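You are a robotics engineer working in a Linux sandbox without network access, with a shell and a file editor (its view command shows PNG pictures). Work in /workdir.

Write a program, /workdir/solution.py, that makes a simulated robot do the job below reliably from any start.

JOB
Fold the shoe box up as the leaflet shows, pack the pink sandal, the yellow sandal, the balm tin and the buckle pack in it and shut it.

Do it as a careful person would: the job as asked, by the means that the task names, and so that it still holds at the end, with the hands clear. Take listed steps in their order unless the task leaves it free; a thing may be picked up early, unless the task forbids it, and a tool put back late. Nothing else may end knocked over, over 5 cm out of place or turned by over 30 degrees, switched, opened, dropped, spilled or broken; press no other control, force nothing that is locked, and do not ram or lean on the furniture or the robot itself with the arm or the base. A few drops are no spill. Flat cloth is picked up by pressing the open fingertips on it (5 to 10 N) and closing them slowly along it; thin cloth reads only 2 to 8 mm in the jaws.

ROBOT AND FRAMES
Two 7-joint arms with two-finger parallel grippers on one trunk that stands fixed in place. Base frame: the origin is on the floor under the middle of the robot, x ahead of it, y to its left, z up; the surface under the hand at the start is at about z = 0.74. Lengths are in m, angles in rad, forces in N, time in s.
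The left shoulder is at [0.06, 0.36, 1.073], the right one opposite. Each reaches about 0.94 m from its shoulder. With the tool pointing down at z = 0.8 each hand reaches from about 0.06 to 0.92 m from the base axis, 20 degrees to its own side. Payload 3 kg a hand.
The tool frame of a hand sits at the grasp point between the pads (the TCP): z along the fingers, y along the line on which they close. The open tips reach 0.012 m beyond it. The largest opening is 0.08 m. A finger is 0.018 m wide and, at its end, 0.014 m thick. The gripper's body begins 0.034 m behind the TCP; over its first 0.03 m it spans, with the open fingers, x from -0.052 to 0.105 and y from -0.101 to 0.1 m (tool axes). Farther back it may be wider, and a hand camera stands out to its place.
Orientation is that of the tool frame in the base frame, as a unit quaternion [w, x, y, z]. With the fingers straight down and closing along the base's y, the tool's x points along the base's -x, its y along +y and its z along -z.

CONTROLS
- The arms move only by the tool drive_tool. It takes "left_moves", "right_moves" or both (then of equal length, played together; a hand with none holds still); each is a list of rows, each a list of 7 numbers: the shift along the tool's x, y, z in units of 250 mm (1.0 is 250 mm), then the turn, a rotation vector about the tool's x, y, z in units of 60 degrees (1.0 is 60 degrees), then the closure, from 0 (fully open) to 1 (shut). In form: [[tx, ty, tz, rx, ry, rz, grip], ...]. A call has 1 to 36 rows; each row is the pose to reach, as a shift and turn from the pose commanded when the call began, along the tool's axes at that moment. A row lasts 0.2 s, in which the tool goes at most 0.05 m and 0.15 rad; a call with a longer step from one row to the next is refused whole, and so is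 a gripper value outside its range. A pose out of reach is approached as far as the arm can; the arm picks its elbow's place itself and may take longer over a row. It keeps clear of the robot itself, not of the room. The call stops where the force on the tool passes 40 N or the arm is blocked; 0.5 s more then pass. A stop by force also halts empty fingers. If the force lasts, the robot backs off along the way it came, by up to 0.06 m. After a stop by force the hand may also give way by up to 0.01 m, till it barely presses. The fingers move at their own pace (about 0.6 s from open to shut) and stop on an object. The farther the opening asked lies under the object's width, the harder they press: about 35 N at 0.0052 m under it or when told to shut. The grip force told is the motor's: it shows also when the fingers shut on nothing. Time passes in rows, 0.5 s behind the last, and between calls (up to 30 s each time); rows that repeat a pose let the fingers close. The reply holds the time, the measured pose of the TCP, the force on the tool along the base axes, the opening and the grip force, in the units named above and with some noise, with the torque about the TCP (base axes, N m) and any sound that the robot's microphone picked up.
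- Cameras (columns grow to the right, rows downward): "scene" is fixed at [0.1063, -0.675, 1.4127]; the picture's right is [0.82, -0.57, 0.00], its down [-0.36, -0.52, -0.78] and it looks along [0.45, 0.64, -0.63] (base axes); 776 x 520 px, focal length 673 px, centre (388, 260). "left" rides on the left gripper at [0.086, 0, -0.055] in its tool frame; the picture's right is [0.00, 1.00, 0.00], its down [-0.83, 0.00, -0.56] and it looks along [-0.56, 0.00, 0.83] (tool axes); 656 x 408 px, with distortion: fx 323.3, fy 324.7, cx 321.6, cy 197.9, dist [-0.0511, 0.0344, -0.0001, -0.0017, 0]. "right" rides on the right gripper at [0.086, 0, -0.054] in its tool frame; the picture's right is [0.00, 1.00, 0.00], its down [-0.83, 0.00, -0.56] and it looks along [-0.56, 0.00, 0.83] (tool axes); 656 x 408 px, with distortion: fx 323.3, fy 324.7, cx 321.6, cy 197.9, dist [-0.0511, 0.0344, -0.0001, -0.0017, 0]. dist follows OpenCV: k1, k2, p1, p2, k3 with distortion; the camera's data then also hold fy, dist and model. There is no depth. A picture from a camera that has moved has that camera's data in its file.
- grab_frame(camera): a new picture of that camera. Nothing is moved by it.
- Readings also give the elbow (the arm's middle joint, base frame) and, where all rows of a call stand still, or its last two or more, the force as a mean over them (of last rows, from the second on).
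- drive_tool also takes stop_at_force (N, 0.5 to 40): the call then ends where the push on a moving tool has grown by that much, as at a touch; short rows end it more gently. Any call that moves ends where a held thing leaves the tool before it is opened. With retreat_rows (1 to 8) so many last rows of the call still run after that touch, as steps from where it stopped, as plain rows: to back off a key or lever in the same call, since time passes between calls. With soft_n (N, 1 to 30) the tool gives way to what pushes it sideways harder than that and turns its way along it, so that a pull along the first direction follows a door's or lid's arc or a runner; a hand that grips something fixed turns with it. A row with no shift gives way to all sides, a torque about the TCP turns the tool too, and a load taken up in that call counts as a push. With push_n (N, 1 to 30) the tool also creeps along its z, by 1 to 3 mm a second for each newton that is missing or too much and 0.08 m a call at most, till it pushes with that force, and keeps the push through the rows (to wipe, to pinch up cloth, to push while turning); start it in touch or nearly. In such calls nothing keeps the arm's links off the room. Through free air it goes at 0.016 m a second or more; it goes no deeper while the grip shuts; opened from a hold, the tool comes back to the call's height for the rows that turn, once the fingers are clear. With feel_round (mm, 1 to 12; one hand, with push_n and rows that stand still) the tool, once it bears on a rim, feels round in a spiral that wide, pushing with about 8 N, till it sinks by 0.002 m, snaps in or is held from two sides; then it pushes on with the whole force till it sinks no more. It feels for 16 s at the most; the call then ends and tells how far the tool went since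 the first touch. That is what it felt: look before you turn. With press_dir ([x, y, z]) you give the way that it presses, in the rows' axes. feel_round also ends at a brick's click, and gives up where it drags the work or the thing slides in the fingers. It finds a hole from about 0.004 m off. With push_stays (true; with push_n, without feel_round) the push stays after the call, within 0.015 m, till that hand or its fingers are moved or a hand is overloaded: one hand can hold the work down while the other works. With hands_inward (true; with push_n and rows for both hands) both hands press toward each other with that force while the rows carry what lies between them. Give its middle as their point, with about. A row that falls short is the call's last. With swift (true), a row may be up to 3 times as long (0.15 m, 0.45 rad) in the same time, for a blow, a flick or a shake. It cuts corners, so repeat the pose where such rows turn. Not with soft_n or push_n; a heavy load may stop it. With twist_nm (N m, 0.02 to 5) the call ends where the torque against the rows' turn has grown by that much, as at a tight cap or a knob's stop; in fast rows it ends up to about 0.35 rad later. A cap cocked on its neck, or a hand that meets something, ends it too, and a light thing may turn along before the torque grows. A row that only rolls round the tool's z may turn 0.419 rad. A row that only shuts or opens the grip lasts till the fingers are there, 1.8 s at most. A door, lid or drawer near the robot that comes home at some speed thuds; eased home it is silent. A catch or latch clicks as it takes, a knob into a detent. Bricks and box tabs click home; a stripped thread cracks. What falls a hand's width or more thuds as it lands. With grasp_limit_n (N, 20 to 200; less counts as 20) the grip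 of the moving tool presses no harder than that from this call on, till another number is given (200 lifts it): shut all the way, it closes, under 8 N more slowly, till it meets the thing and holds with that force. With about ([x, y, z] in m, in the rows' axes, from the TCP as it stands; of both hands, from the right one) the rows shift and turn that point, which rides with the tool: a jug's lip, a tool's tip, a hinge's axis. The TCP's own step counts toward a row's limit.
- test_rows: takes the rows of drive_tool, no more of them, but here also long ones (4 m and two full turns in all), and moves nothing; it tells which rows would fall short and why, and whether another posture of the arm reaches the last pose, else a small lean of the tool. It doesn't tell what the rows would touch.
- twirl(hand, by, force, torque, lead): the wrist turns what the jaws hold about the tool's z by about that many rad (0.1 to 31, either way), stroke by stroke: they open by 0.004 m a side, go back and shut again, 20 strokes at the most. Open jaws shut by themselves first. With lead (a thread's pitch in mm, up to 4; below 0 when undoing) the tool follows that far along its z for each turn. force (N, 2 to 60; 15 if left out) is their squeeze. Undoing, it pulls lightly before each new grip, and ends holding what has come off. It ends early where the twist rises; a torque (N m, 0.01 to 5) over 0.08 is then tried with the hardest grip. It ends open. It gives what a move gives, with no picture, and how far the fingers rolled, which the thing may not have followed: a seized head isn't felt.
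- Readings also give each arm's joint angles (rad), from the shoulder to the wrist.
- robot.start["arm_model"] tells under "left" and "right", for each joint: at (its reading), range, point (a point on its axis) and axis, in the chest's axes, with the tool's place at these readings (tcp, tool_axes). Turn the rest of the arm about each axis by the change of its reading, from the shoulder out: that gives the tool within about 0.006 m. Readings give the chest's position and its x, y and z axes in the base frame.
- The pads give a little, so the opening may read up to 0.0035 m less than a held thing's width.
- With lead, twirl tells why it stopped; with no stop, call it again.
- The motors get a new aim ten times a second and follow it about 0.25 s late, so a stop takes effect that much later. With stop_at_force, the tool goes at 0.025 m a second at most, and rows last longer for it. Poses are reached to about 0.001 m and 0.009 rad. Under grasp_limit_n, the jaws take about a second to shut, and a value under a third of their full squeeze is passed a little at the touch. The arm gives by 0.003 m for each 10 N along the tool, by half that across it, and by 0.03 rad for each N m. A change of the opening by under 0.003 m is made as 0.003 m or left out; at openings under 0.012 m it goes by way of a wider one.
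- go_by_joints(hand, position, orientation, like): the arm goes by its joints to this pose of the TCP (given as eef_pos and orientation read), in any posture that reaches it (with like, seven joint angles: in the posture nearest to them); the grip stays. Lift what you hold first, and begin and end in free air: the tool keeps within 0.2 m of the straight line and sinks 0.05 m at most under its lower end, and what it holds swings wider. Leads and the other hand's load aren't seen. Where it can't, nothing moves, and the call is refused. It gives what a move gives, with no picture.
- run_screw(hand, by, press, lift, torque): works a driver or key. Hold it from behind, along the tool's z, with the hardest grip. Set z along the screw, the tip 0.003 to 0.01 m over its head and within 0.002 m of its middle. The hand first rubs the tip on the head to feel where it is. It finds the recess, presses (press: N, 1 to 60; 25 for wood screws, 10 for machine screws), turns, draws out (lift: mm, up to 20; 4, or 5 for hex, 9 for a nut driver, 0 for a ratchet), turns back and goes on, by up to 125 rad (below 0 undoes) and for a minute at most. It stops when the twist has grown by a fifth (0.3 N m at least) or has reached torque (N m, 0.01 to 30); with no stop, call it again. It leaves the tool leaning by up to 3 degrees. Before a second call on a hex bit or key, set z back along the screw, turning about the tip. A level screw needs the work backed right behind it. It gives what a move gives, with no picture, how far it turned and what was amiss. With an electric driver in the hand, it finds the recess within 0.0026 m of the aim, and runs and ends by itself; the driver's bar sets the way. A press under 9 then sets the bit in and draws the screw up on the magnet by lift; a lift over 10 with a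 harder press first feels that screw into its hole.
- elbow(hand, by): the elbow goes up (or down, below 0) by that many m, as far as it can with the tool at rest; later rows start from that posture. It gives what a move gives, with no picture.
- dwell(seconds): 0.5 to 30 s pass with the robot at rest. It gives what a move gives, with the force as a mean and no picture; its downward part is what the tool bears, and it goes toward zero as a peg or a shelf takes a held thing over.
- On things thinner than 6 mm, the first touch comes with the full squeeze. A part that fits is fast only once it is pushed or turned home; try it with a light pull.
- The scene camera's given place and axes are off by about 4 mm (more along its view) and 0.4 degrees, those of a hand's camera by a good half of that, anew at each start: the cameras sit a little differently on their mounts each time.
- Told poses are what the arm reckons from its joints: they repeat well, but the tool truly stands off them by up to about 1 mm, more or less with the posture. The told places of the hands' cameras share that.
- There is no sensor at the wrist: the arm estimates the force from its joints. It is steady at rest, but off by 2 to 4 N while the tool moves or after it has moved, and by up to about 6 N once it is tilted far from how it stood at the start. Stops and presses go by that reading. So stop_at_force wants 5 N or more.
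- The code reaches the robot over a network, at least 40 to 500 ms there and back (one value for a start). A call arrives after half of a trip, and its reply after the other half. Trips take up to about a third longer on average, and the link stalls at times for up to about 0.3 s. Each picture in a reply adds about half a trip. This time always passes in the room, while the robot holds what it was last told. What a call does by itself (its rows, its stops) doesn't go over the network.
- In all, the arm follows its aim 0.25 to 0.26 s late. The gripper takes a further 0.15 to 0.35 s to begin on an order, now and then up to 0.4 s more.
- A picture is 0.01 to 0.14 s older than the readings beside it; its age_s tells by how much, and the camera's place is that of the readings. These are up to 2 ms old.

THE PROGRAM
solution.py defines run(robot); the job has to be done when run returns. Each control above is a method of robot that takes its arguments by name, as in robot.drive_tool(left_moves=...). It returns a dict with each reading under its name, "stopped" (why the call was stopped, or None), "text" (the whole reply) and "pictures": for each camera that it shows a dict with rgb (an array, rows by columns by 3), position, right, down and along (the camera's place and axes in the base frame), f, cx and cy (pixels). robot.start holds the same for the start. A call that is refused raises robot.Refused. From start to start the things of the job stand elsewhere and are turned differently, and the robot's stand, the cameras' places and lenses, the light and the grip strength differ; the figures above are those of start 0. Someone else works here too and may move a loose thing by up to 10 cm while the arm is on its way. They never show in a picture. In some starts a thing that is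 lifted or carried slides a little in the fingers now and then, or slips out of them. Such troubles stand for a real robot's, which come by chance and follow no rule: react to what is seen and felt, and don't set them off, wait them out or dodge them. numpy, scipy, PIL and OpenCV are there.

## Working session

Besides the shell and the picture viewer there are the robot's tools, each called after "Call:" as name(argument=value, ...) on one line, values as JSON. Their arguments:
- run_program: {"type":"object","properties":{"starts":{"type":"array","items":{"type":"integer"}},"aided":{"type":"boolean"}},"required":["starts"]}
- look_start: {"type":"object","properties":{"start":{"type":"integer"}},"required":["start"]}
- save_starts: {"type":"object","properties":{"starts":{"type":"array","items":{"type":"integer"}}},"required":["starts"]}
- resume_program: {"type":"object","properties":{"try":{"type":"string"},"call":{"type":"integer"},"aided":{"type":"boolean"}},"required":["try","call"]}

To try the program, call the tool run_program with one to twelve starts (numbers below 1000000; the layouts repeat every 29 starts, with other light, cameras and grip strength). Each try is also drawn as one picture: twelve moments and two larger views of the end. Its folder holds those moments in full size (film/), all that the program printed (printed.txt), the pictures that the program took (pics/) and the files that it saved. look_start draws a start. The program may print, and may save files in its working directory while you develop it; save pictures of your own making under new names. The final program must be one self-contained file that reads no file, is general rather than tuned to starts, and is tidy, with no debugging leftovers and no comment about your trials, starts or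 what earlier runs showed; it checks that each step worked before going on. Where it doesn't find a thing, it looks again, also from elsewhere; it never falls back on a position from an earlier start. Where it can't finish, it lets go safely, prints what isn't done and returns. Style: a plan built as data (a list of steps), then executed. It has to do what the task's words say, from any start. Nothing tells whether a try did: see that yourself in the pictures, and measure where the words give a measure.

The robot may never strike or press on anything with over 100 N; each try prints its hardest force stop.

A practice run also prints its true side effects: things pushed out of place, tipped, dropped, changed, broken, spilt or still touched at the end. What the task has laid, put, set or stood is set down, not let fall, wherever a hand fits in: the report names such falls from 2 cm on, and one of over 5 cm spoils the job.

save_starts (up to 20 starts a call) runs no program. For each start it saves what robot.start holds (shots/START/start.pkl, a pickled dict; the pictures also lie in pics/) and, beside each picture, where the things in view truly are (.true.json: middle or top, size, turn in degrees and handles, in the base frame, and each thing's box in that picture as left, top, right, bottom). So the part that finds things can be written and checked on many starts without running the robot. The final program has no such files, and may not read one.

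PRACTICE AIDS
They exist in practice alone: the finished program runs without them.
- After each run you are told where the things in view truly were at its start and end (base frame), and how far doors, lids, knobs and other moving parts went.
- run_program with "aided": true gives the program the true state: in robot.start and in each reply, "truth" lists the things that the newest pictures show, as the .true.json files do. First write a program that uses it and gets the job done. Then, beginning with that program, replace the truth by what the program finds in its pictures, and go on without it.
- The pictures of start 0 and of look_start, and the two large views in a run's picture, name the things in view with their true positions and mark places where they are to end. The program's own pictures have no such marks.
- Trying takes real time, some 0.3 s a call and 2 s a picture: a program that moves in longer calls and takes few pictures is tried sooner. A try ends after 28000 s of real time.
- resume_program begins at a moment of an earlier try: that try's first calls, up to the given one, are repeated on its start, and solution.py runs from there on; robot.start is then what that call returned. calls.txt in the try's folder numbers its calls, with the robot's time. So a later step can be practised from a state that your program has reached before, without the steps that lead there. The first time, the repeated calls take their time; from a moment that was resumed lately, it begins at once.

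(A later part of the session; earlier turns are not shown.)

```bash
cd /workdir && ./build.py final && python3 -m pyflakes solution.py; wc solution.py; grep -n "SPY\|PEEK\|truth" solution.py; cat src/a_head.py src/j_plan.py src/f_job.py
```

```text
 1771 10382 84179 solution.py
"""Folds the shoe box from its flat blank, packs four things in it and shuts it.

Lengths are in mm and angles in degrees.  The room frame is the robot's base frame with its origin raised to the
table top.  The box frame has its origin under the middle of the box's floor, u pointing away from the robot and
v toward the front wall, which lies to the robot's left.
"""
from contextlib import suppress
from dataclasses import dataclass, replace

import cv2
import numpy as np
from scipy.optimize import least_squares
from scipy.spatial.transform import Rotation

TABLE_HEIGHT = 740.0
HANDS = ('left', 'right')


class Trouble(Exception):
    """A step did not work."""


def vec(*values):
    return np.array(values, float)


def sin(degrees):
    return np.sin(np.radians(degrees))


def cos(degrees):
    return np.cos(np.radians(degrees))


def wrap(degrees, period=360):
    return (degrees + period / 2) % period - period / 2


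def turn_about(axis, degrees):
    return cv2.Rodrigues(np.asarray(axis, float) * np.radians(degrees))[0]


X, Y, Z = np.eye(3)


def rx(degrees):
    return turn_about(X, degrees)


def ry(degrees):
    return turn_about(Y, degrees)


def rz(degrees):
    return turn_about(Z, degrees)


def placed(pose, points):
    """Takes points (2D or 3D) from the frame that stands at pose = (x, y, yaw) into the room."""
    points = np.asarray(points, float)
    size = points.shape[-1]
    return points @ rz(pose[2])[:size, :size].T + vec(pose[0], pose[1], 0)[:size]


def seen_from(pose, points):
    """The inverse of placed."""
    points = np.asarray(points, float)
    size = points.shape[-1]
    return (points - vec(pose[0], pose[1], 0)[:size]) @ rz(pose[2])[:size, :size]


def rectangle(x0, x1, y0, y1):
    return vec((x0, y0), (x1, y0), (x1, y1), (x0, y1))


def descend(cost, start, steps, halvings):
    """Pattern search; returns the best values and their cost."""
    best, steps = np.array(start, float), np.array(steps, float)
    lowest = cost(best)
    for _ in range(halvings):
        improved = True
        while improved:
            improved = False
            for step in np.vstack([np.diag(steps), -np.diag(steps)]):
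                value = cost(best + step)
                if value < lowest:
                    best, lowest, improved = best + step, value, True
        steps /= 2
    return best, lowest


# ---------------------------------------------------------------------------------------------------- the plan

PLAN = [
    ('find the blank and the things', survey),
    ('make room for folding', clear_the_way),
    ('square the blank up', square_up),
    ('prise up the near side', prise, 'near side'),
    ('prise up the far side', prise, 'far side'),
    ('stand the far side up', crease_side, 'far side'),
    ('stand the near side up', crease_side, 'near side'),
    ('fold the far front ear in', fold_ear, 'far front ear'),
    ('fold the near front ear in', fold_ear, 'near front ear'),
    ('fold the near back ear in', fold_ear, 'near back ear'),
    ('fold the far back ear in', fold_ear, 'far back ear'),
    ('stand the front wall up', raise_front),
    ('roll the inner wall in till its tabs click', close_front),
    ('make room for the right arm', shift_for_wings),
    ('prise up the near wing', prise, 'near wing'),
    ('fold the near wing', crease_wing, 'near wing'),
    ('prise up the far wing', prise, 'far wing'),
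    ('fold the far wing', crease_wing, 'far wing'),
    ('prise up the flap', prise, 'flap'),
    ('fold the flap', crease_flap),
    ('raise the back wall and the lid', raise_lid),
    ('pack the pink sandal', pack, 'pink sandal', 48, -5),
    ('pack the yellow sandal', pack, 'yellow sandal', -48, -3),
    ('make room between the sandals', part_sandals),
    ('pack the balm tin', pack, 'balm tin', 0, -25),
    ('pack the buckle pack', pack, 'buckle pack', 0, 31),
    ('shut the lid', shut_lid),
]
TRIES = 6


def carry_out(job, title, action, *arguments):
    """Runs a step, again after each trouble; tells whether it worked in the end."""
    for _ in range(TRIES):
        try:
            action(job, *arguments)
            return True
        except (Trouble, ValueError, cv2.error) as trouble:
            print(f'{title}: {trouble}')
        try:
            job.withdraw()
        except Trouble as trouble:
            print(f'taking the hands away: {trouble}')
    return False


def run(robot):
    job = Job(robot)
    for number, step in enumerate(PLAN):
        if not carry_out(job, *step):
            print('Not done: ' + '; '.join(title for title, *_ in PLAN[number:]))
            return
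    print('The box is folded, packed and shut.')


# ---------------------------------------------------------------------------------------------------- the job's state

LOOKOUT = {'left': Pose(vec(0, 160, 150), ACROSS['left']), 'right': Pose(vec(0, -280, 150), ACROSS['right'])}
SURVEY_ROUNDS = [[(410, 260, 390, 25), (500, 300, 340, 0)], [(450, 150, 420, 15), (560, 380, 380, 10)],
                 [(380, 380, 340, 20), (660, 240, 350, 0)]]


def check(condition, complaint):
    if not condition:
        raise Trouble(complaint)


@dataclass(frozen=True)
class Hold:
    """How one hand keeps the blank in place while the other folds: by pressing on it or by gripping its front wall."""
    hand: str
    pose: Pose
    grips: bool = False
    crowded: bool = False   # the folding arm, too, has to turn its elbow out of the way


ON_FLOOR = Hold('right', Pose(vec(0, -48, 18), rx(16) @ ACROSS['right'], 70))
BETWEEN_SIDES = Hold('right', Pose(vec(0, -62, 18), rx(20) @ DOWN, 0))
ON_LID = Hold('right', Pose(vec(0, -195, 18), rx(8) @ ACROSS['right'], 70))
ON_LID_ROOT = Hold('left', Pose(vec(0, -149, 18.4), rx(-20) @ ACROSS['left'], 70))
ON_INNER_WALL = Hold('left', Pose(vec(0, 167, 18), rx(-14) @ ACROSS['left'], 70))
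BY_FRONT_WALL = Hold('left', Pose(vec(0, 78, 30), DOWN, 40), grips=True)


class Job:
    """The robot and all that it knows of the scene."""

    def __init__(self, robot):
        self.robot, self.arms = robot, Arms(robot)
        self.cameras = {hand: Camera(np.zeros(6)) for hand in HANDS}
        self.box = self.table = self.work_pose = None
        self.things = {}        # the pose of each thing that lies on the table
        self.handled = set()    # the things that a hand has gone for in order to pack them
        self.locked = set()     # the creases that the tabs hold fast
        self.carried = None     # the hand that holds a thing, and the pose in which it took it
        self.holding = None     # the hold last taken on the blank
        self.surveys = 0
        self.outcomes = [{}]    # what the creases worked on since the last look may have come to

    def view(self, hand):
        return View(self.cameras[hand], self.robot.grab_frame(camera=hand)['pictures'][hand])

    def angle(self, name):
        return self.box.angles[name]

    def safe_height(self):
        """The height at which the fingers pass over the whole box."""
        return max(110, self.box.top() + 40) if self.box else 300

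    def carry_height(self):
        """The height at which a thing in the jaws passes over the whole box."""
        return max(65, self.box.top() + 55)

    def attempt(self, hand, path, **options):
        return self.arms.attempt({hand: [pose.within(self.box.pose) for pose in path]}, **options)

    def go(self, hand, path, **options):
        """Drives a hand along poses given in the box frame."""
        self.arms.drive({hand: [pose.within(self.box.pose) for pose in path]}, **options)

    def work(self, hand, path, **options):
        """As go, for strokes against the holding hand; a jolt stops both hands, and both then take up their work again."""
        if self.arms.force(self.holding.hand)[2] < 10:
            self.press()
        for _ in range(2):
            if not self.attempt(hand, path, **options):
                return
            self.press()
            reached = seen_from(self.box.pose, self.arms.aim[hand].place)
            path = path[np.argmin([np.linalg.norm(pose.place - reached) for pose in path]):]
        self.go(hand, path, **options)

    def go_both(self, left, right, **options):
        self.arms.drive({hand: [pose.within(self.box.pose) for pose in path] for hand, path in zip(HANDS, (left, right))}, **options)

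    def travel(self, **goals):
        height = self.safe_height()
        self.arms.travel({hand: goal.within(self.box.pose) for hand, goal in goals.items()}, height)

    def lookout(self, hand):
        return LOOKOUT[hand].at_height(max(LOOKOUT[hand].place[2], self.safe_height()))

    def survey_views(self):
        """Pictures of the whole table from high up, from other places at each call."""
        views = []
        for x, y, z, lean in SURVEY_ROUNDS[self.surveys % len(SURVEY_ROUNDS)]:
            self.arms.travel({hand: Pose(vec(x, side * y, z), ry(lean) @ DOWN) for hand, side in zip(HANDS, (1, -1))}, 340)
            views += [self.view(hand) for hand in HANDS]
        self.surveys += 1
        return views

    def find_things(self, views, names):
        """Notes where the views show the named things; returns the names of those not seen."""
        poses = {name: spot(name, views, ROOM) for name in names}
        self.things |= {name: pose for name, pose in poses.items() if pose is not None}
        return [name for name, pose in poses.items() if pose is None]

    def expect(self, *outcomes):
        """Each outcome gives likely angles of the creases about to be worked on; the next look decides among them."""
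        self.outcomes = outcomes

    def look(self, hands):
        """Brings the box's pose and angles up to date."""
        views = [self.view(hand) for hand in hands]
        fits = [track_box(views, Box(self.box.pose, self.box.angles | outcome), list(outcome), self.locked, self.table.leaflet_x)
                for outcome in self.outcomes]
        box, met, mismatch = min(fits, key=lambda fit: fit[2] - 1e-4 * len(fit[1]))
        check(len(met) > 40 and mismatch < 0.2, 'the box is not seen as it should be')
        self.box, self.outcomes = box, [{}]
        return views

    def look_from_lookout(self, hand):
        self.travel(**{hand: self.lookout(hand)})
        return self.look([hand])

    def hold(self, hold):
        """Sends the other hand to its lookout, looks, and takes hold of the blank."""
        worker, = set(HANDS) - {hold.hand}
        self.arms.spread_elbow(hold.hand)
        (self.arms.spread_elbow if hold.crowded else self.arms.raise_elbow)(worker)
        self.travel(**{worker: self.lookout(worker), hold.hand: hold.pose.at_height(self.safe_height())})
        self.look([worker])
        self.holding = hold
        if hold.grips:
            self.go(hold.hand, [hold.pose.shifted(z=50), hold.pose, hold.pose.opened(0)])
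            check(5 < self.arms.measured(hold.hand).gap < 14, 'the front wall is not in the jaws')
        else:
            self.go(hold.hand, [hold.pose.shifted(z=z) for z in (72, 17, 4, 1, 0, -1, -2, -3, -4)])
            self.press()

    def press(self):
        hand = self.holding.hand
        if not self.holding.grips:
            self.arms.drive({hand: [self.arms.aim[hand]] * 6}, push_n=22, push_stays=True)

    def let_go(self, hold):
        if hold.grips:
            self.go(hold.hand, [hold.pose.opened(30)] * 3)
        self.arms.lift([hold.hand], 110)

    def withdraw(self):
        """Puts back what is carried, opens the jaws and takes both hands straight up and aside."""
        arms = self.arms
        if self.carried:
            (hand, taken), self.carried = self.carried, None
            arms.attempt({hand: level_way(hand, arms.aim[hand], taken, self.carry_height())}, step=25)
            arms.attempt({hand: [arms.aim[hand].at_height(taken.place[2] - 1.5)]}, stop_at_force=7)
        for hand in HANDS:
            gap = arms.measured(hand).gap
            if gap > 2 and arms.aim[hand].gap < gap - 2:
                arms.jaws(hand, min(WIDE, gap + 16), grasp_limit_n=FULL_GRIP)
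        for hand in 2 * sorted(HANDS, key=lambda hand: -arms.aim[hand].place[2]):
            arms.lift([hand], self.safe_height())
        for hand in HANDS:
            arms.raise_elbow(hand)
        if self.box:
            self.travel(**{hand: self.lookout(hand) for hand in HANDS})


# ---------------------------------------------------------------------------------------------------- getting ready

def survey(job):
    """Finds the blank, the things and the free part of the table, and calibrates the hand cameras on the blank."""
    views = job.survey_views()
    job.box = find_blank(views)
    check(job.box, 'the blank is not in sight')
    job.arms.travel({hand: LOOKOUT[hand].at_height(190).within(job.box.pose) for hand in HANDS}, 190)
    close = [job.view(hand) for hand in HANDS]
    job.box, _ = fit_edges(views + close, job.box, cameras=list(job.cameras.values()))
    check(all(len(fit_edges([view], job.box)[1]) > 150 for view in close), 'the blank has moved between the pictures')
    missing = [name for name in job.find_things(views, SHAPES) if name not in job.things]
    check(not missing, f'not found: {", ".join(missing)}')
    footprints = [SHAPES[name].footprint(pose) for name, pose in job.things.items()]
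    job.table = Table(views, job.box.polygons() + footprints)
    job.work_pose = job.table.work_pose(footprints, cramped_y=52)
python3.13: No module named pyflakes
```

```bash
cd /workdir && cat src/e_arms.py
```

```text
# ---------------------------------------------------------------------------------------------------- the arms

DOWN = np.diag([-1.0, 1.0, -1.0])                           # fingers down, closing along v, camera toward the robot
ACROSS = {'left': rz(-90) @ DOWN, 'right': rz(90) @ DOWN}   # fingers down, closing along u, camera on its own side
WIDE = 80.0             # the jaws' largest opening
TIP = 12.0              # from the grasp point to the finger's end
FINGER = 14.0           # a finger's thickness
HALF_FINGER = 9.0       # half a finger's width
GENTLE_GRIP, FULL_GRIP = 20, 200     # N
WRIST = 210.0           # from the grasp point back to the wrist
WRIST_OFFSET = 88.0     # from the wrist to the forearm's end
FOLDED_ARM = 216.0      # the least distance from the shoulder to the forearm's end
SHOULDER_HEIGHT = 333.0
ORIGIN = vec(0, 0, 0)
ELBOW_OUT = [-1.87, 0.55, 2.01, 2.25, -0.53, 1.2, 0.41]     # joint angles of either arm
ELBOW_UP = [0.0, -0.21, 0.0, 2.28, 0.0, 1.07, 0.0]


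@dataclass(frozen=True)
class Pose:
    """A hand's grasp point, its turn and its opening."""
    place: np.ndarray
    turn: np.ndarray
    gap: float = WIDE

    @classmethod
    def with_point(cls, point, at, turn, gap):
        """The pose that puts a point of the hand (tool axes) at a place."""
        return cls(at - turn @ point, turn, gap)

    def shifted(self, x=0, y=0, z=0):
        return replace(self, place=self.place + (x, y, z))

    def at_height(self, z):
        return self.shifted(z=z - self.place[2])

    def opened(self, gap):
        return replace(self, gap=gap)

    def within(self, frame):
        """This pose, given in the frame (x, y, yaw), as a pose in the room."""
        return Pose(placed(frame, self.place), rz(frame[2]) @ self.turn, self.gap)

    def turn_to(self, other):
        return Rotation.from_matrix(self.turn.T @ other.turn).as_rotvec(degrees=True)

    def toward(self, other, share):
        return Pose(self.place + share * (other.place - self.place), self.turn @ turn_about(self.turn_to(other), share),
                    self.gap + share * (other.gap - self.gap))


def uncramped(hand, pose):
    """The pose, leaned outward about the grasp point if the wrist would come closer to the shoulder than it can."""
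    wrist = pose.place - WRIST * pose.turn[:, 2] - vec(*SHOULDER[hand], SHOULDER_HEIGHT)
    distance = np.hypot(*wrist[:2])
    lacking = WRIST_OFFSET + np.sqrt(max(FOLDED_ARM ** 2 - wrist[2] ** 2, 0)) - distance
    return replace(pose, turn=turn_about(np.cross(Z, wrist) / distance, np.degrees(max(lacking, 0) / WRIST)) @ pose.turn)


def closure(gap):
    return float(np.clip(1 - gap / WIDE, 0, 1))


class Arms:
    """Drives the hands along lists of poses and keeps the last readings."""

    def __init__(self, robot):
        self.robot, self.reply, self.heard = robot, robot.start, ''
        self.aim = {hand: self.measured(hand) for hand in HANDS}

    def measured(self, hand):
        w, x, y, z = self.reply[f'{hand}_orientation']
        return Pose(np.array(self.reply[f'{hand}_eef_pos']) * 1000 - TABLE_HEIGHT * Z,
                    Rotation.from_quat([x, y, z, w]).as_matrix(), self.reply[f'{hand}_finger_gap'] * 1000)

    def force(self, hand):
        return np.array(self.reply[f'{hand}_force'])

    def call(self, control, **arguments):
        try:
            self.reply = getattr(self.robot, control)(**arguments)
        except self.robot.Refused as refusal:
            raise Trouble(f'the robot refused a move: {refusal}') from refusal
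        self.heard += ''.join(line for line in self.reply['text'].splitlines() if line.startswith('heard'))

    def wait(self, seconds):
        self.call('dwell', seconds=seconds)

    def rows_of(self, paths, step):
        """Cuts the paths, which are played together, into steps that fit in a row."""
        rows, last = [], {hand: self.aim[hand] for hand in paths}
        for k in range(max(map(len, paths.values()))):
            goal = {hand: path[min(k, len(path) - 1)] for hand, path in paths.items()}
            count = 1 + int(max(max(np.linalg.norm(goal[hand].place - last[hand].place) / step,
                                    np.linalg.norm(last[hand].turn_to(goal[hand])) / 7.5) for hand in paths) - 1e-6)
            rows += [{hand: last[hand].toward(goal[hand], (i + 1) / count) for hand in paths} for i in range(count)]
            last = goal
        return rows

    def attempt(self, paths, step=40, **options):
        """Drives along the paths; returns why the arms fell short of their end, or None."""
        rows = self.rows_of(paths, step)
        rows = self.rows_of({hand: [uncramped(hand, row[hand]) for row in rows] for hand in paths}, step)
        for first in range(0, len(rows), 36):
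            batch = rows[first:first + 36]
            moves = {f'{hand}_moves': [[*map(float, self.aim[hand].turn.T @ (row[hand].place - self.aim[hand].place) / 250),
                                        *map(float, self.aim[hand].turn_to(row[hand]) / 60), closure(row[hand].gap)]
                                       for row in batch] for hand in paths}
            self.call('drive_tool', **moves, **options)
            failure = self.reply['stopped'] or ('a pose is out of reach' if 'out of reach' in self.reply['text'] else None)
            for hand in paths:
                self.aim[hand] = batch[-1][hand]
                if failure:
                    self.aim[hand] = self.measured(hand).opened(self.aim[hand].gap)
                elif 'push_n' in options:
                    self.aim[hand] = replace(self.aim[hand], place=self.measured(hand).place)
            if failure:
                return failure
        return None

    def drive(self, paths, step=40, **options):
        failure = self.attempt(paths, step, **options)
        if failure:
            raise Trouble(failure)

    def jaws(self, hand, gap, **options):
        """Opens or shuts a hand where it stands; returns the opening reached."""
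        self.call('drive_tool', **{f'{hand}_moves': [[0.0] * 6 + [closure(gap)]]}, **options)
        self.aim[hand] = self.aim[hand].opened(gap)
        return self.measured(hand).gap

    def settle(self, hands):
        """In free air a hand stands where it is told to, which shows how far a press has shifted its aim."""
        for hand in hands:
            aim, measured = self.aim[hand], self.measured(hand)
            if np.linalg.norm(aim.place - measured.place) > 1.2:
                self.aim[hand] = replace(self.aim[hand], place=measured.place)
            if np.linalg.norm(aim.turn_to(measured)) > 0.7:
                self.aim[hand] = replace(self.aim[hand], turn=measured.turn)

    def lift(self, hands, height):
        low = [hand for hand in hands if self.aim[hand].place[2] < height - 5]
        if low:
            self.attempt({hand: [self.aim[hand].at_height(height)] for hand in low})
            self.settle(low)

    def travel(self, goals, height=110):
        """Takes hands to their goals through free air, at no less than this height."""
        self.lift(goals, height)
        paths = {}
        for hand, goal in goals.items():
            over = goal.at_height(max(goal.place[2], height))
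            halfway = self.aim[hand].toward(over, 0.5)
            if np.linalg.norm(self.aim[hand].turn_to(over)) > 120:
                halfway = replace(halfway, turn=rz((wrist_yaw(hand, self.aim[hand]) + wrist_yaw(hand, over)) / 2) @ DOWN)
            paths[hand] = [halfway, over, goal]
        self.drive(paths)
        self.settle(goals)

    def elbow_aside(self, hand):
        """How far the elbow stands outward of the upright plane through the shoulder and the wrist."""
        pose, shoulder = self.measured(hand), vec(*SHOULDER[hand], 0)
        outward = np.cross(Z, pose.place - WRIST * pose.turn[:, 2] - shoulder) * np.sign(shoulder[1])
        return (np.array(self.reply[f'{hand}_elbow']) * 1000 - shoulder) @ outward / np.linalg.norm(outward)

    def raise_elbow(self, hand):
        """An upright elbow, on an upper arm that is not wound round, lets the hand work close to its own shoulder."""
        if abs(self.elbow_aside(hand)) > 130 or abs(self.reply[f'{hand}_joint angles'][2]) > 1.7:
            self.take_posture(hand, ELBOW_UP)

    def spread_elbow(self, hand):
        """An elbow turned outward leaves room for the other arm."""
        if not 90 < self.elbow_aside(hand) < 270 or self.reply[f'{hand}_joint angles'][1] < 0:
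            self.take_posture(hand, ELBOW_OUT)

    def take_posture(self, hand, joints):
        """Takes the hand up and to its own side, with the arm in the posture nearest to these joint angles."""
        home = Pose(vec(540, SHOULDER[hand][1], 340), DOWN)
        for shift in (0, 20, -20):
            with suppress(Trouble):
                self.travel({hand: home.shifted(x=shift)}, 300)
            with suppress(Trouble):
                self.call('go_by_joints', hand=hand, position=((home.place + TABLE_HEIGHT * Z) / 1000).tolist(),
                          orientation=[0.0, 0.0, 1.0, 0.0], like=joints)
                self.aim[hand] = self.measured(hand).opened(self.aim[hand].gap)
                return
        raise Trouble(f'the {hand} arm finds no way to its posture')


WRIST_MIDDLE = {'left': -60, 'right': 60}


def wrist_yaw(hand, pose):
    """The hand's turn about the vertical from DOWN, counted the way that its wrist can turn."""
    yaw = np.degrees(np.arctan2(-pose.turn[0, 1], pose.turn[1, 1]))
    return WRIST_MIDDLE[hand] + wrap(yaw - WRIST_MIDDLE[hand])


def level_way(hand, start, goal, height):
    """The way of a hand that carries a thing at this height, without tipping it, to just over the goal."""
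    start, over = start.at_height(height), goal.at_height(height)
    turn = wrist_yaw(hand, goal) - wrist_yaw(hand, start)
    way = [replace(start.toward(over, share), turn=rz(share * turn) @ start.turn, gap=0) for share in (0, 0.5, 1)]
    return way + [way[-1].at_height(goal.place[2] + 34)]
```

Call:
run_program(starts=[100,101,102,103,104,105,106,107,108,109,110,111])

```text
start 100: the program ran to its end; ended at 1210 s after 542 calls; force stops 0; side effects: none; picture: runs/098_start100/film.png
truly, at the start (base frame, m): shoe box middle [0.667, 0.134, 0.741], turned 167.0 degrees; pink sandal middle [0.505, 0.386, 0.76], turned -158.0 degrees; shoe box inside top [0.666, 0.132, 0.743], turned 167.0 degrees; yellow sandal middle [0.644, -0.375, 0.76], turned -31.0 degrees; balm tin middle [0.67, 0.388, 0.75], turned 43.0 degrees; buckle pack middle [0.773, -0.283, 0.751], turned 179.0 degrees; shoe box right front ear middle [0.563, 0.267, 0.741], turned to -0.0 degrees (shut 90.0, open 0.0); shoe box right side middle [0.539, 0.163, 0.741], turned to 0.0 degrees (shut 90.0, open 0.0); shoe box front wall middle [0.69, 0.237, 0.741], turned to -0.0 degrees (shut 90.0, open 0.0); shoe box wall top middle [0.696, 0.265, 0.741], turned to -0.0 degrees (shut 90.0, open 0.0); shoe box inner wall middle [0.702, 0.291, 0.741], turned to -0.0 degrees (shut 90.0, open 0.0); shoe box right back ear middle [0.516, 0.06, 0.741], turned to 0.0 degrees (shut 90.0, open 0.0); shoe box lid flap middle [0.6, -0.163, 0.741], turned to 0.0 degrees (shut 90.0, open 0.0); shoe box back wall middle [0.643, 0.03, 0.741], turned to -0.0 degrees (shut 90.0, open 0.0); shoe box left front ear middle [0.818, 0.21, 0.741], turned to -0.0 degrees (shut 90.0, open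 0.0); shoe box lid middle [0.621, -0.068, 0.741], turned to 0.0 degrees (shut 90.0, open 0.0)
truly, at the end (base frame, m): shoe box wall top middle [0.64, 0.151, 0.791], turned to 85.7 degrees (shut 90.0, open 0.0); shoe box front wall middle [0.64, 0.154, 0.766], turned to 89.4 degrees (shut 90.0, open 0.0); shoe box inner wall middle [0.64, 0.147, 0.767], turned to 93.4 degrees (shut 90.0, open 0.0); shoe box lid flap middle [0.64, 0.143, 0.767], turned to 85.9 degrees (shut 90.0, open 0.0); shoe box lid middle [0.639, 0.065, 0.789], turned to 93.8 degrees (shut 90.0, open 0.0); shoe box left lid wing middle [0.739, 0.067, 0.77], turned to 97.8 degrees (shut 90.0, open 0.0); shoe box right lid wing middle [0.539, 0.069, 0.77], turned to 97.0 degrees (shut 90.0, open 0.0); shoe box right side middle [0.533, 0.073, 0.766], turned to 91.5 degrees (shut 90.0, open 0.0); shoe box left side middle [0.746, 0.072, 0.766], turned to 89.8 degrees (shut 90.0, open 0.0); shoe box back wall middle [0.639, -0.01, 0.766], turned to 87.5 degrees (shut 90.0, open 0.0); box leaflet middle [0.98, -0.059, 0.873], turned -87.0 degrees
truly, parts that move: shoe box right front ear turns from 90 (shut) to 0 (open) degrees: -0 at the start, -62.9 to 146.1 on the way, 89.6 at the end; shoe box right side turns from 90 (shut) to 0 (open) degrees: 0 at the start, 0 to 157.5 on the way, 91.5 at the end; shoe box front wall turns from 90 (shut) to 0 (open) degrees: -0 at the start, -0 to 90.5 on the way, 89.4 at the end; shoe box wall top turns from 90 (shut) to 0 (open) degrees: -0 at the start, -0.1 to 97.8 on the way, 85.7 at the end; shoe box inner wall turns from 90 (shut) to 0 (open) degrees: -0 at the start, -0 to 108.3 on the way, 93.4 at the end; shoe box right back ear turns from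 90 (shut) to 0 (open) degrees: 0 at the start, -63.3 to 152.5 on the way, 89.5 at the end; shoe box lid flap turns from 90 (shut) to 0 (open) degrees: 0 at the start, 0 to 113.9 on the way, 85.9 at the end; shoe box back wall turns from 90 (shut) to 0 (open) degrees: -0 at the start, -5.8 to 90.6 on the way, 87.5 at the end
The box is folded, packed and shut.

start 101: the program ran to its end; ended at 1207 s after 603 calls; force stops 1, the hardest at 40 N; side effects: none; picture: runs/098_start101/film.png
truly, at the start (base frame, m): shoe box middle [0.501, 0.037, 0.741], turned 156.0 degrees; pink sandal middle [0.548, 0.347, 0.76], turned 67.0 degrees; shoe box inside top [0.5, 0.035, 0.743], turned 156.0 degrees; yellow sandal middle [0.532, -0.386, 0.76], turned -162.0 degrees; balm tin middle [0.84, 0.193, 0.75], turned 14.0 degrees; buckle pack middle [0.602, -0.239, 0.751], turned 97.0 degrees; shoe box inner wall middle [0.565, 0.185, 0.741], turned to -0.0 degrees (shut 90.0, open 0.0); shoe box wall top middle [0.554, 0.16, 0.741], turned to -0.0 degrees (shut 90.0, open 0.0); shoe box front wall middle [0.543, 0.134, 0.741], turned to -0.0 degrees (shut 90.0, open 0.0); shoe box right front ear middle [0.423, 0.188, 0.741], turned to -0.0 degrees (shut 90.0, open 0.0); shoe box left front ear middle [0.664, 0.083, 0.741], turned to -0.0 degrees (shut 90.0, open 0.0); shoe box left lid wing middle [0.528, -0.204, 0.741], turned to 0.0 degrees (shut 90.0, open 0.0); shoe box right side middle [0.38, 0.089, 0.741], turned to 0.0 degrees (shut 90.0, open 0.0); shoe box left side middle [0.621, -0.015, 0.741], turned to 0.0 degrees (shut 90.0, open 0.0); shoe box left back ear middle [0.579, -0.112, 0.741], turned to 0.0 degrees (shut 90.0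, open 0.0); shoe box lid middle [0.418, -0.153, 0.741], turned to -0.0 degrees (shut 90.0, open 0.0)
truly, at the end (base frame, m): shoe box inside top [0.541, 0.081, 0.743], turned -177.0 degrees; shoe box wall top middle [0.537, 0.161, 0.791], turned to 87.3 degrees (shut 90.0, open 0.0); shoe box front wall middle [0.537, 0.164, 0.766], turned to 89.4 degrees (shut 90.0, open 0.0); shoe box inner wall middle [0.537, 0.157, 0.767], turned to 91.9 degrees (shut 90.0, open 0.0); shoe box lid flap middle [0.537, 0.152, 0.766], turned to 85.8 degrees (shut 90.0, open 0.0); shoe box lid middle [0.541, 0.075, 0.788], turned to 94.0 degrees (shut 90.0, open 0.0); shoe box left lid wing middle [0.64, 0.083, 0.77], turned to 97.6 degrees (shut 90.0, open 0.0); shoe box right lid wing middle [0.442, 0.073, 0.77], turned to 98.2 degrees (shut 90.0, open 0.0); shoe box left side middle [0.647, 0.088, 0.766], turned to 89.9 degrees (shut 90.0, open 0.0); shoe box right side middle [0.435, 0.077, 0.766], turned to 91.5 degrees (shut 90.0, open 0.0); shoe box back wall middle [0.545, 0.0, 0.766], turned to 87.6 degrees (shut 90.0, open 0.0); box leaflet middle [0.86, -0.155, 0.873], turned -90.0 degrees
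truly, parts that move: shoe box inner wall turns from 90 (shut) to 0 (open) degrees: -0 at the start, -0 to 109.7 on the way, 91.9 at the end; shoe box wall top turns from 90 (shut) to 0 (open) degrees: -0 at the start, -0.1 to 97.9 on the way, 87.3 at the end; shoe box front wall turns from 90 (shut) to 0 (open) degrees: -0 at the start, -0 to 90.5 on the way, 89.4 at the end; shoe box right front ear turns from 90 (shut) to 0 (open) degrees: -0 at the start, -67.8 to 145.5 on the way, 89.6 at the end; shoe box left front ear turns from 90 (shut) to 0 (open) degrees: -0 at the start, -33.4 to 143.8 on the way, 89.6 at the end; shoe box left lid wing turns from 90 (shut) to 0 (open) degrees: 0 at the start, 0 to 164.3 on the way, 97.6 at the end; shoe box right side turns from 90 (shut) to 0 (open) degrees: 0 at the start, 0 to 159 on the way, 91.5 at the end; shoe box left side turns from 90 (shut) to 0 (open) degrees: 0 at the start, 0 to 149.6 on the way, 89.9 at the end
make room for folding: a finger has met something beside the pink sandal
prise up the far side: the far side stays flat
The box is folded, packed and shut.

start 102: the program ran to its end; ended at 1095 s after 519 calls; force stops 2, the hardest at 40 N; side effects: none; picture: runs/098_start102/film.png
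truly, at the start (base frame, m): shoe box middle [0.431, 0.125, 0.741], turned -149.0 degrees; pink sandal middle [0.334, 0.388, 0.76], turned 12.0 degrees; shoe box inside top [0.432, 0.124, 0.743], turned -149.0 degrees; yellow sandal middle [0.358, -0.315, 0.76], turned -106.0 degrees; balm tin middle [0.576, 0.348, 0.75], turned 38.0 degrees; buckle pack middle [0.565, -0.357, 0.751], turned -54.0 degrees; shoe box left side middle [0.543, 0.193, 0.741], turned to 0.0 degrees (shut 90.0, open 0.0); shoe box left front ear middle [0.488, 0.285, 0.741], turned to -0.0 degrees (shut 90.0, open 0.0); box leaflet middle [0.79, 0.112, 0.873], turned -84.0 degrees; shoe box left back ear middle [0.598, 0.102, 0.741], turned to 0.0 degrees (shut 90.0, open 0.0); shoe box lid flap middle [0.589, -0.135, 0.741], turned to 0.0 degrees (shut 90.0, open 0.0); shoe box lid middle [0.539, -0.052, 0.741], turned to 0.0 degrees (shut 90.0, open 0.0); shoe box front wall middle [0.376, 0.216, 0.741], turned to -0.0 degrees (shut 90.0, open 0.0); shoe box left lid wing middle [0.644, 0.008, 0.741], turned to 0.0 degrees (shut 90.0, open 0.0); shoe box wall top middle [0.362, 0.24, 0.741], turned to -0.0 degrees (shut 90.0, open 0.0); shoe box inner wall middle [0.348, 0.263, 0.741], turned to -0.0 degrees (shut 90.0, open 0.0)
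truly, at the end (base frame, m): shoe box middle [0.487, 0.076, 0.741], turned 176.0 degrees; shoe box wall top middle [0.493, 0.154, 0.791], turned to 85.1 degrees (shut 90.0, open 0.0); shoe box front wall middle [0.494, 0.158, 0.766], turned to 89.4 degrees (shut 90.0, open 0.0); shoe box inner wall middle [0.493, 0.151, 0.767], turned to 94.0 degrees (shut 90.0, open 0.0); shoe box lid middle [0.487, 0.069, 0.787], turned to 94.8 degrees (shut 90.0, open 0.0); shoe box right lid wing middle [0.388, 0.079, 0.768], turned to 98.3 degrees (shut 90.0, open 0.0); shoe box left lid wing middle [0.586, 0.064, 0.768], turned to 98.8 degrees (shut 90.0, open 0.0); shoe box right side middle [0.382, 0.084, 0.766], turned to 91.5 degrees (shut 90.0, open 0.0); shoe box left side middle [0.593, 0.068, 0.766], turned to 91.3 degrees (shut 90.0, open 0.0); shoe box back wall middle [0.481, -0.006, 0.766], turned to 87.6 degrees (shut 90.0, open 0.0); box leaflet middle [0.79, 0.112, 0.873], turned -84.0 degrees
truly, parts that move: shoe box left side turns from 90 (shut) to 0 (open) degrees: 0 at the start, 0 to 154 on the way, 91.3 at the end; shoe box left front ear turns from 90 (shut) to 0 (open) degrees: -0 at the start, -49.9 to 143.1 on the way, 89.6 at the end; shoe box left back ear turns from 90 (shut) to 0 (open) degrees: 0 at the start, -50.3 to 149.8 on the way, 89.5 at the end; shoe box lid flap turns from 90 (shut) to 0 (open) degrees: 0 at the start, 0 to 108.1 on the way, 84.9 at the end; shoe box lid turns from 90 (shut) to 0 (open) degrees: 0 at the start, -0.2 to 94.8 on the way, 94.8 at the end; shoe box front wall turns from 90 (shut) to 0 (open) degrees: -0 at the start, -0 to 90.5 on the way, 89.4 at the end; shoe box left lid wing turns from 90 (shut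) to 0 (open) degrees: 0 at the start, 0 to 165.5 on the way, 98.8 at the end; shoe box wall top turns from 90 (shut) to 0 (open) degrees: -0 at the start, -0.1 to 97.8 on the way, 85.1 at the end
The box is folded, packed and shut.

start 103: the program ran to its end; ended at 1117 s after 549 calls; force stops 1, the hardest at 40 N; side effects: none; picture: runs/098_start103/film.png
truly, at the start (base frame, m): shoe box middle [0.522, 0.097, 0.741], turned -175.0 degrees; pink sandal middle [0.419, 0.385, 0.76], turned 167.0 degrees; shoe box inside top [0.522, 0.096, 0.743], turned -175.0 degrees; yellow sandal middle [0.414, -0.405, 0.76], turned -136.0 degrees; balm tin middle [0.75, 0.258, 0.75], turned -134.0 degrees; buckle pack middle [0.554, -0.323, 0.751], turned -135.0 degrees; shoe box inner wall middle [0.509, 0.258, 0.741], turned to -0.0 degrees (shut 90.0, open 0.0); shoe box lid flap middle [0.548, -0.206, 0.741], turned to 0.0 degrees (shut 90.0, open 0.0); shoe box wall top middle [0.511, 0.231, 0.741], turned to -0.0 degrees (shut 90.0, open 0.0); shoe box front wall middle [0.513, 0.203, 0.741], turned to -0.0 degrees (shut 90.0, open 0.0); shoe box left front ear middle [0.644, 0.215, 0.741], turned to -0.0 degrees (shut 90.0, open 0.0); shoe box lid middle [0.54, -0.109, 0.741], turned to 0.0 degrees (shut 90.0, open 0.0); shoe box left lid wing middle [0.66, -0.102, 0.741], turned to 0.0 degrees (shut 90.0, open 0.0); shoe box left side middle [0.653, 0.108, 0.741], turned to 0.0 degrees (shut 90.0, open 0.0); shoe box right front ear middle [0.383, 0.193, 0.741], turned to -0.0 degrees (shut 90.0, open 0.0); box leaflet middle [0.835, -0.062, 0.873], turned -88.0 degrees
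truly, at the end (base frame, m): shoe box wall top middle [0.525, 0.147, 0.791], turned to 85.6 degrees (shut 90.0, open 0.0); shoe box lid flap middle [0.525, 0.139, 0.771], turned to 87.4 degrees (shut 90.0, open 0.0); shoe box front wall middle [0.525, 0.151, 0.766], turned to 89.4 degrees (shut 90.0, open 0.0); shoe box inner wall middle [0.525, 0.144, 0.767], turned to 93.5 degrees (shut 90.0, open 0.0); shoe box lid middle [0.526, 0.062, 0.791], turned to 92.2 degrees (shut 90.0, open 0.0); shoe box left lid wing middle [0.625, 0.065, 0.772], turned to 98.2 degrees (shut 90.0, open 0.0); shoe box right lid wing middle [0.426, 0.065, 0.772], turned to 98.0 degrees (shut 90.0, open 0.0); shoe box right side middle [0.42, 0.068, 0.766], turned to 91.5 degrees (shut 90.0, open 0.0); shoe box left side middle [0.632, 0.069, 0.766], turned to 89.9 degrees (shut 90.0, open 0.0); shoe box back wall middle [0.526, -0.014, 0.766], turned to 87.4 degrees (shut 90.0, open 0.0); box leaflet middle [0.835, -0.062, 0.873], turned -88.0 degrees; lock pin middle [0.535, -0.565, 0.774], turned -90.0 degrees
truly, parts that move: shoe box inner wall turns from 90 (shut) to 0 (open) degrees: -0 at the start, -0 to 109.5 on the way, 93.5 at the end; shoe box lid flap turns from 90 (shut) to 0 (open) degrees: 0 at the start, 0 to 111.2 on the way, 87.4 at the end; shoe box wall top turns from 90 (shut) to 0 (open) degrees: -0 at the start, -0.1 to 97.5 on the way, 85.6 at the end; shoe box front wall turns from 90 (shut) to 0 (open) degrees: -0 at the start, -0 to 90.5 on the way, 89.4 at the end; shoe box left front ear turns from 90 (shut) to 0 (open) degrees: -0 at the start, -38.1 to 141.2 on the way, 89.6 at the end; shoe box lid turns from 90 (shut) to 0 (open) degrees: 0 at the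 start, -0.4 to 92.2 on the way, 92.2 at the end; shoe box left lid wing turns from 90 (shut) to 0 (open) degrees: 0 at the start, 0 to 164.6 on the way, 98.2 at the end; shoe box left side turns from 90 (shut) to 0 (open) degrees: 0 at the start, 0 to 150.8 on the way, 89.9 at the end
make room for folding: a finger has met something beside the pink sandal
The box is folded, packed and shut.

start 104: the program ran to its end; ended at 1336 s after 642 calls; force stops 1, the hardest at 46 N; side effects: none; picture: runs/098_start104/film.png
truly, at the start (base frame, m): shoe box middle [0.469, 0.123, 0.741], turned -171.0 degrees; pink sandal middle [0.383, 0.381, 0.76], turned -36.0 degrees; shoe box inside top [0.469, 0.121, 0.743], turned -171.0 degrees; yellow sandal middle [0.474, -0.382, 0.76], turned 139.0 degrees; balm tin middle [0.674, 0.36, 0.75], turned 174.0 degrees; buckle pack middle [0.422, -0.237, 0.751], turned -165.0 degrees; shoe box front wall middle [0.453, 0.228, 0.741], turned to -0.0 degrees (shut 90.0, open 0.0); shoe box wall top middle [0.449, 0.256, 0.741], turned to -0.0 degrees (shut 90.0, open 0.0); shoe box inner wall middle [0.445, 0.283, 0.741], turned to -0.0 degrees (shut 90.0, open 0.0); shoe box left front ear middle [0.582, 0.249, 0.741], turned to -0.0 degrees (shut 90.0, open 0.0); shoe box right front ear middle [0.323, 0.21, 0.741], turned to -0.0 degrees (shut 90.0, open 0.0); shoe box left side middle [0.599, 0.142, 0.741], turned to 0.0 degrees (shut 90.0, open 0.0); box leaflet middle [0.755, 0.003, 0.873], turned -85.0 degrees; shoe box right side middle [0.339, 0.103, 0.741], turned to 0.0 degrees (shut 90.0, open 0.0); shoe box left lid wing middle [0.62, -0.067, 0.741], turned to 0.0 degrees (shut 90.0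, open 0.0); shoe box lid flap middle [0.514, -0.178, 0.741], turned to 0.0 degrees (shut 90.0, open 0.0)
truly, at the end (base frame, m): shoe box middle [0.424, 0.072, 0.741], turned 175.0 degrees; pink sandal middle [0.496, 0.079, 0.763], turned -79.0 degrees; shoe box inside top [0.423, 0.07, 0.743], turned 175.0 degrees; yellow sandal middle [0.355, 0.092, 0.763], turned -116.0 degrees; balm tin middle [0.42, 0.045, 0.753], turned 110.0 degrees; buckle pack middle [0.426, 0.103, 0.754], turned -95.0 degrees; shoe box wall top middle [0.43, 0.15, 0.791], turned to 87.2 degrees (shut 90.0, open 0.0); shoe box lid flap middle [0.415, -0.026, 0.92], turned to 52.0 degrees (shut 90.0, open 0.0); shoe box front wall middle [0.431, 0.153, 0.766], turned to 89.4 degrees (shut 90.0, open 0.0); shoe box lid middle [0.413, -0.049, 0.833], turned to 76.8 degrees (shut 90.0, open 0.0); shoe box inner wall middle [0.43, 0.146, 0.767], turned to 92.0 degrees (shut 90.0, open 0.0); shoe box left lid wing middle [0.513, -0.039, 0.835], turned to 99.4 degrees (shut 90.0, open 0.0); shoe box right lid wing middle [0.316, -0.022, 0.835], turned to 98.2 degrees (shut 90.0, open 0.0); shoe box right side middle [0.317, 0.081, 0.766], turned to 89.1 degrees (shut 90.0, open 0.0); shoe box left side middle [0.53, 0.062, 0.766], turned to 89.1 degrees (shut 90.0, open 0.0); shoe box back wall middle [0.414, -0.033, 0.749], turned to 18.1 degrees (shut 90.0, open 0.0)
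truly, parts that move: shoe box front wall turns from 90 (shut) to 0 (open) degrees: -0 at the start, -0 to 90.5 on the way, 89.4 at the end; shoe box wall top turns from 90 (shut) to 0 (open) degrees: -0 at the start, -0.1 to 90.8 on the way, 87.2 at the end; shoe box inner wall turns from 90 (shut) to 0 (open) degrees: -0 at the start, -0 to 110.6 on the way, 92 at the end; shoe box left front ear turns from 90 (shut) to 0 (open) degrees: -0 at the start, -55.1 to 145.3 on the way, 89.6 at the end; shoe box right front ear turns from 90 (shut) to 0 (open) degrees: -0 at the start, -63.5 to 147.8 on the way, 89.6 at the end; shoe box left side turns from 90 (shut) to 0 (open) degrees: 0 at the start, 0 to 155.5 on the way, 89.1 at the end; shoe box right side turns from 90 (shut) to 0 (open) degrees: 0 at the start, 0 to 157.7 on the way, 89.1 at the end; shoe box left lid wing turns from 90 (shut) to 0 (open) degrees: 0 at the start, 0 to 166.6 on the way, 99.4 at the end
pack the buckle pack: the buckle pack has met something on its way down
pack the buckle pack: the buckle pack has met something on its way down
shut the lid: stopped in row 6 (right hand): the force on the tool passed its limit at 46 N (the readings are from after the stop); the commanded pose is now the measured one
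shut the lid: the back wall lies flat
shut the lid: the back wall lies flat
shut the lid: the back wall lies flat
shut the lid: the back wall lies flat
shut the lid: the back wall lies flat
Not done: shut the lid

start 105: the program ran to its end; ended at 1135 s after 557 calls; force stops 1, the hardest at 40 N; side effects: none; picture: runs/098_start105/film.png
truly, at the start (base frame, m): shoe box middle [0.464, 0.09, 0.741], turned 161.0 degrees; pink sandal middle [0.437, 0.388, 0.76], turned 169.0 degrees; shoe box inside top [0.463, 0.088, 0.743], turned 161.0 degrees; yellow sandal middle [0.514, -0.376, 0.76], turned -60.0 degrees; balm tin middle [0.66, 0.35, 0.75], turned -106.0 degrees; buckle pack middle [0.394, -0.321, 0.751], turned -146.0 degrees; shoe box inner wall middle [0.518, 0.242, 0.741], turned to -0.0 degrees (shut 90.0, open 0.0); shoe box wall top middle [0.508, 0.216, 0.741], turned to -0.0 degrees (shut 90.0, open 0.0); shoe box front wall middle [0.499, 0.19, 0.741], turned to -0.0 degrees (shut 90.0, open 0.0); shoe box right front ear middle [0.376, 0.235, 0.741], turned to -0.0 degrees (shut 90.0, open 0.0); box leaflet middle [0.786, -0.05, 0.873], turned -97.0 degrees; shoe box left front ear middle [0.623, 0.147, 0.741], turned to -0.0 degrees (shut 90.0, open 0.0); shoe box left lid wing middle [0.508, -0.149, 0.741], turned to 0.0 degrees (shut 90.0, open 0.0); shoe box left back ear middle [0.552, -0.054, 0.741], turned to 0.0 degrees (shut 90.0, open 0.0); shoe box right side middle [0.34, 0.133, 0.741], turned to 0.0 degrees (shut 90.0, open 0.0); shoe box left side middle [0.588, 0.046, 0.741], turned to 0.0 degrees (shut 90.0, open 0.0)
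truly, at the end (base frame, m): shoe box middle [0.479, 0.079, 0.741], turned 177.0 degrees; shoe box inside top [0.479, 0.077, 0.743], turned 177.0 degrees; shoe box wall top middle [0.483, 0.157, 0.791], turned to 85.6 degrees (shut 90.0, open 0.0); shoe box front wall middle [0.484, 0.161, 0.766], turned to 89.4 degrees (shut 90.0, open 0.0); shoe box inner wall middle [0.483, 0.154, 0.767], turned to 93.6 degrees (shut 90.0, open 0.0); shoe box lid flap middle [0.483, 0.149, 0.764], turned to 84.9 degrees (shut 90.0, open 0.0); shoe box lid middle [0.478, 0.072, 0.787], turned to 94.8 degrees (shut 90.0, open 0.0); shoe box left lid wing middle [0.578, 0.069, 0.768], turned to 98.5 degrees (shut 90.0, open 0.0); shoe box right lid wing middle [0.38, 0.08, 0.768], turned to 99.7 degrees (shut 90.0, open 0.0); shoe box left side middle [0.585, 0.073, 0.766], turned to 91.4 degrees (shut 90.0, open 0.0); shoe box right side middle [0.373, 0.085, 0.766], turned to 91.5 degrees (shut 90.0, open 0.0); shoe box back wall middle [0.474, -0.003, 0.766], turned to 87.6 degrees (shut 90.0, open 0.0); box leaflet middle [0.786, -0.05, 0.873], turned -97.0 degrees; lock pin middle [0.535, -0.565, 0.774], turned -90.0 degrees; air vent middle [0.403, -0.565, 0.776], turned -90.0 degrees; air vent middle [0.369, -0.565, 0.776], turned -90.0 degrees
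truly, parts that move: shoe box inner wall turns from 90 (shut) to 0 (open) degrees: -0 at the start, -0 to 110.1 on the way, 93.6 at the end; shoe box wall top turns from 90 (shut) to 0 (open) degrees: -0 at the start, -0.1 to 96.8 on the way, 85.6 at the end; shoe box front wall turns from 90 (shut) to 0 (open) degrees: -0 at the start, -0 to 90.5 on the way, 89.4 at the end; shoe box right front ear turns from 90 (shut) to 0 (open) degrees: -0 at the start, -71.6 to 144.7 on the way, 89.6 at the end; shoe box left front ear turns from 90 (shut) to 0 (open) degrees: -0 at the start, -53.6 to 143.9 on the way, 89.6 at the end; shoe box left lid wing turns from 90 (shut) to 0 (open) degrees: 0 at the start, 0 to 165.4 on the way, 98.5 at the end; shoe box left back ear turns from 90 (shut) to 0 (open) degrees: 0 at the start, -54 to 152.5 on the way, 89.5 at the end; shoe box right side turns from 90 (shut) to 0 (open) degrees: 0 at the start, 0 to 160.2 on the way, 91.5 at the end
The box is folded, packed and shut.

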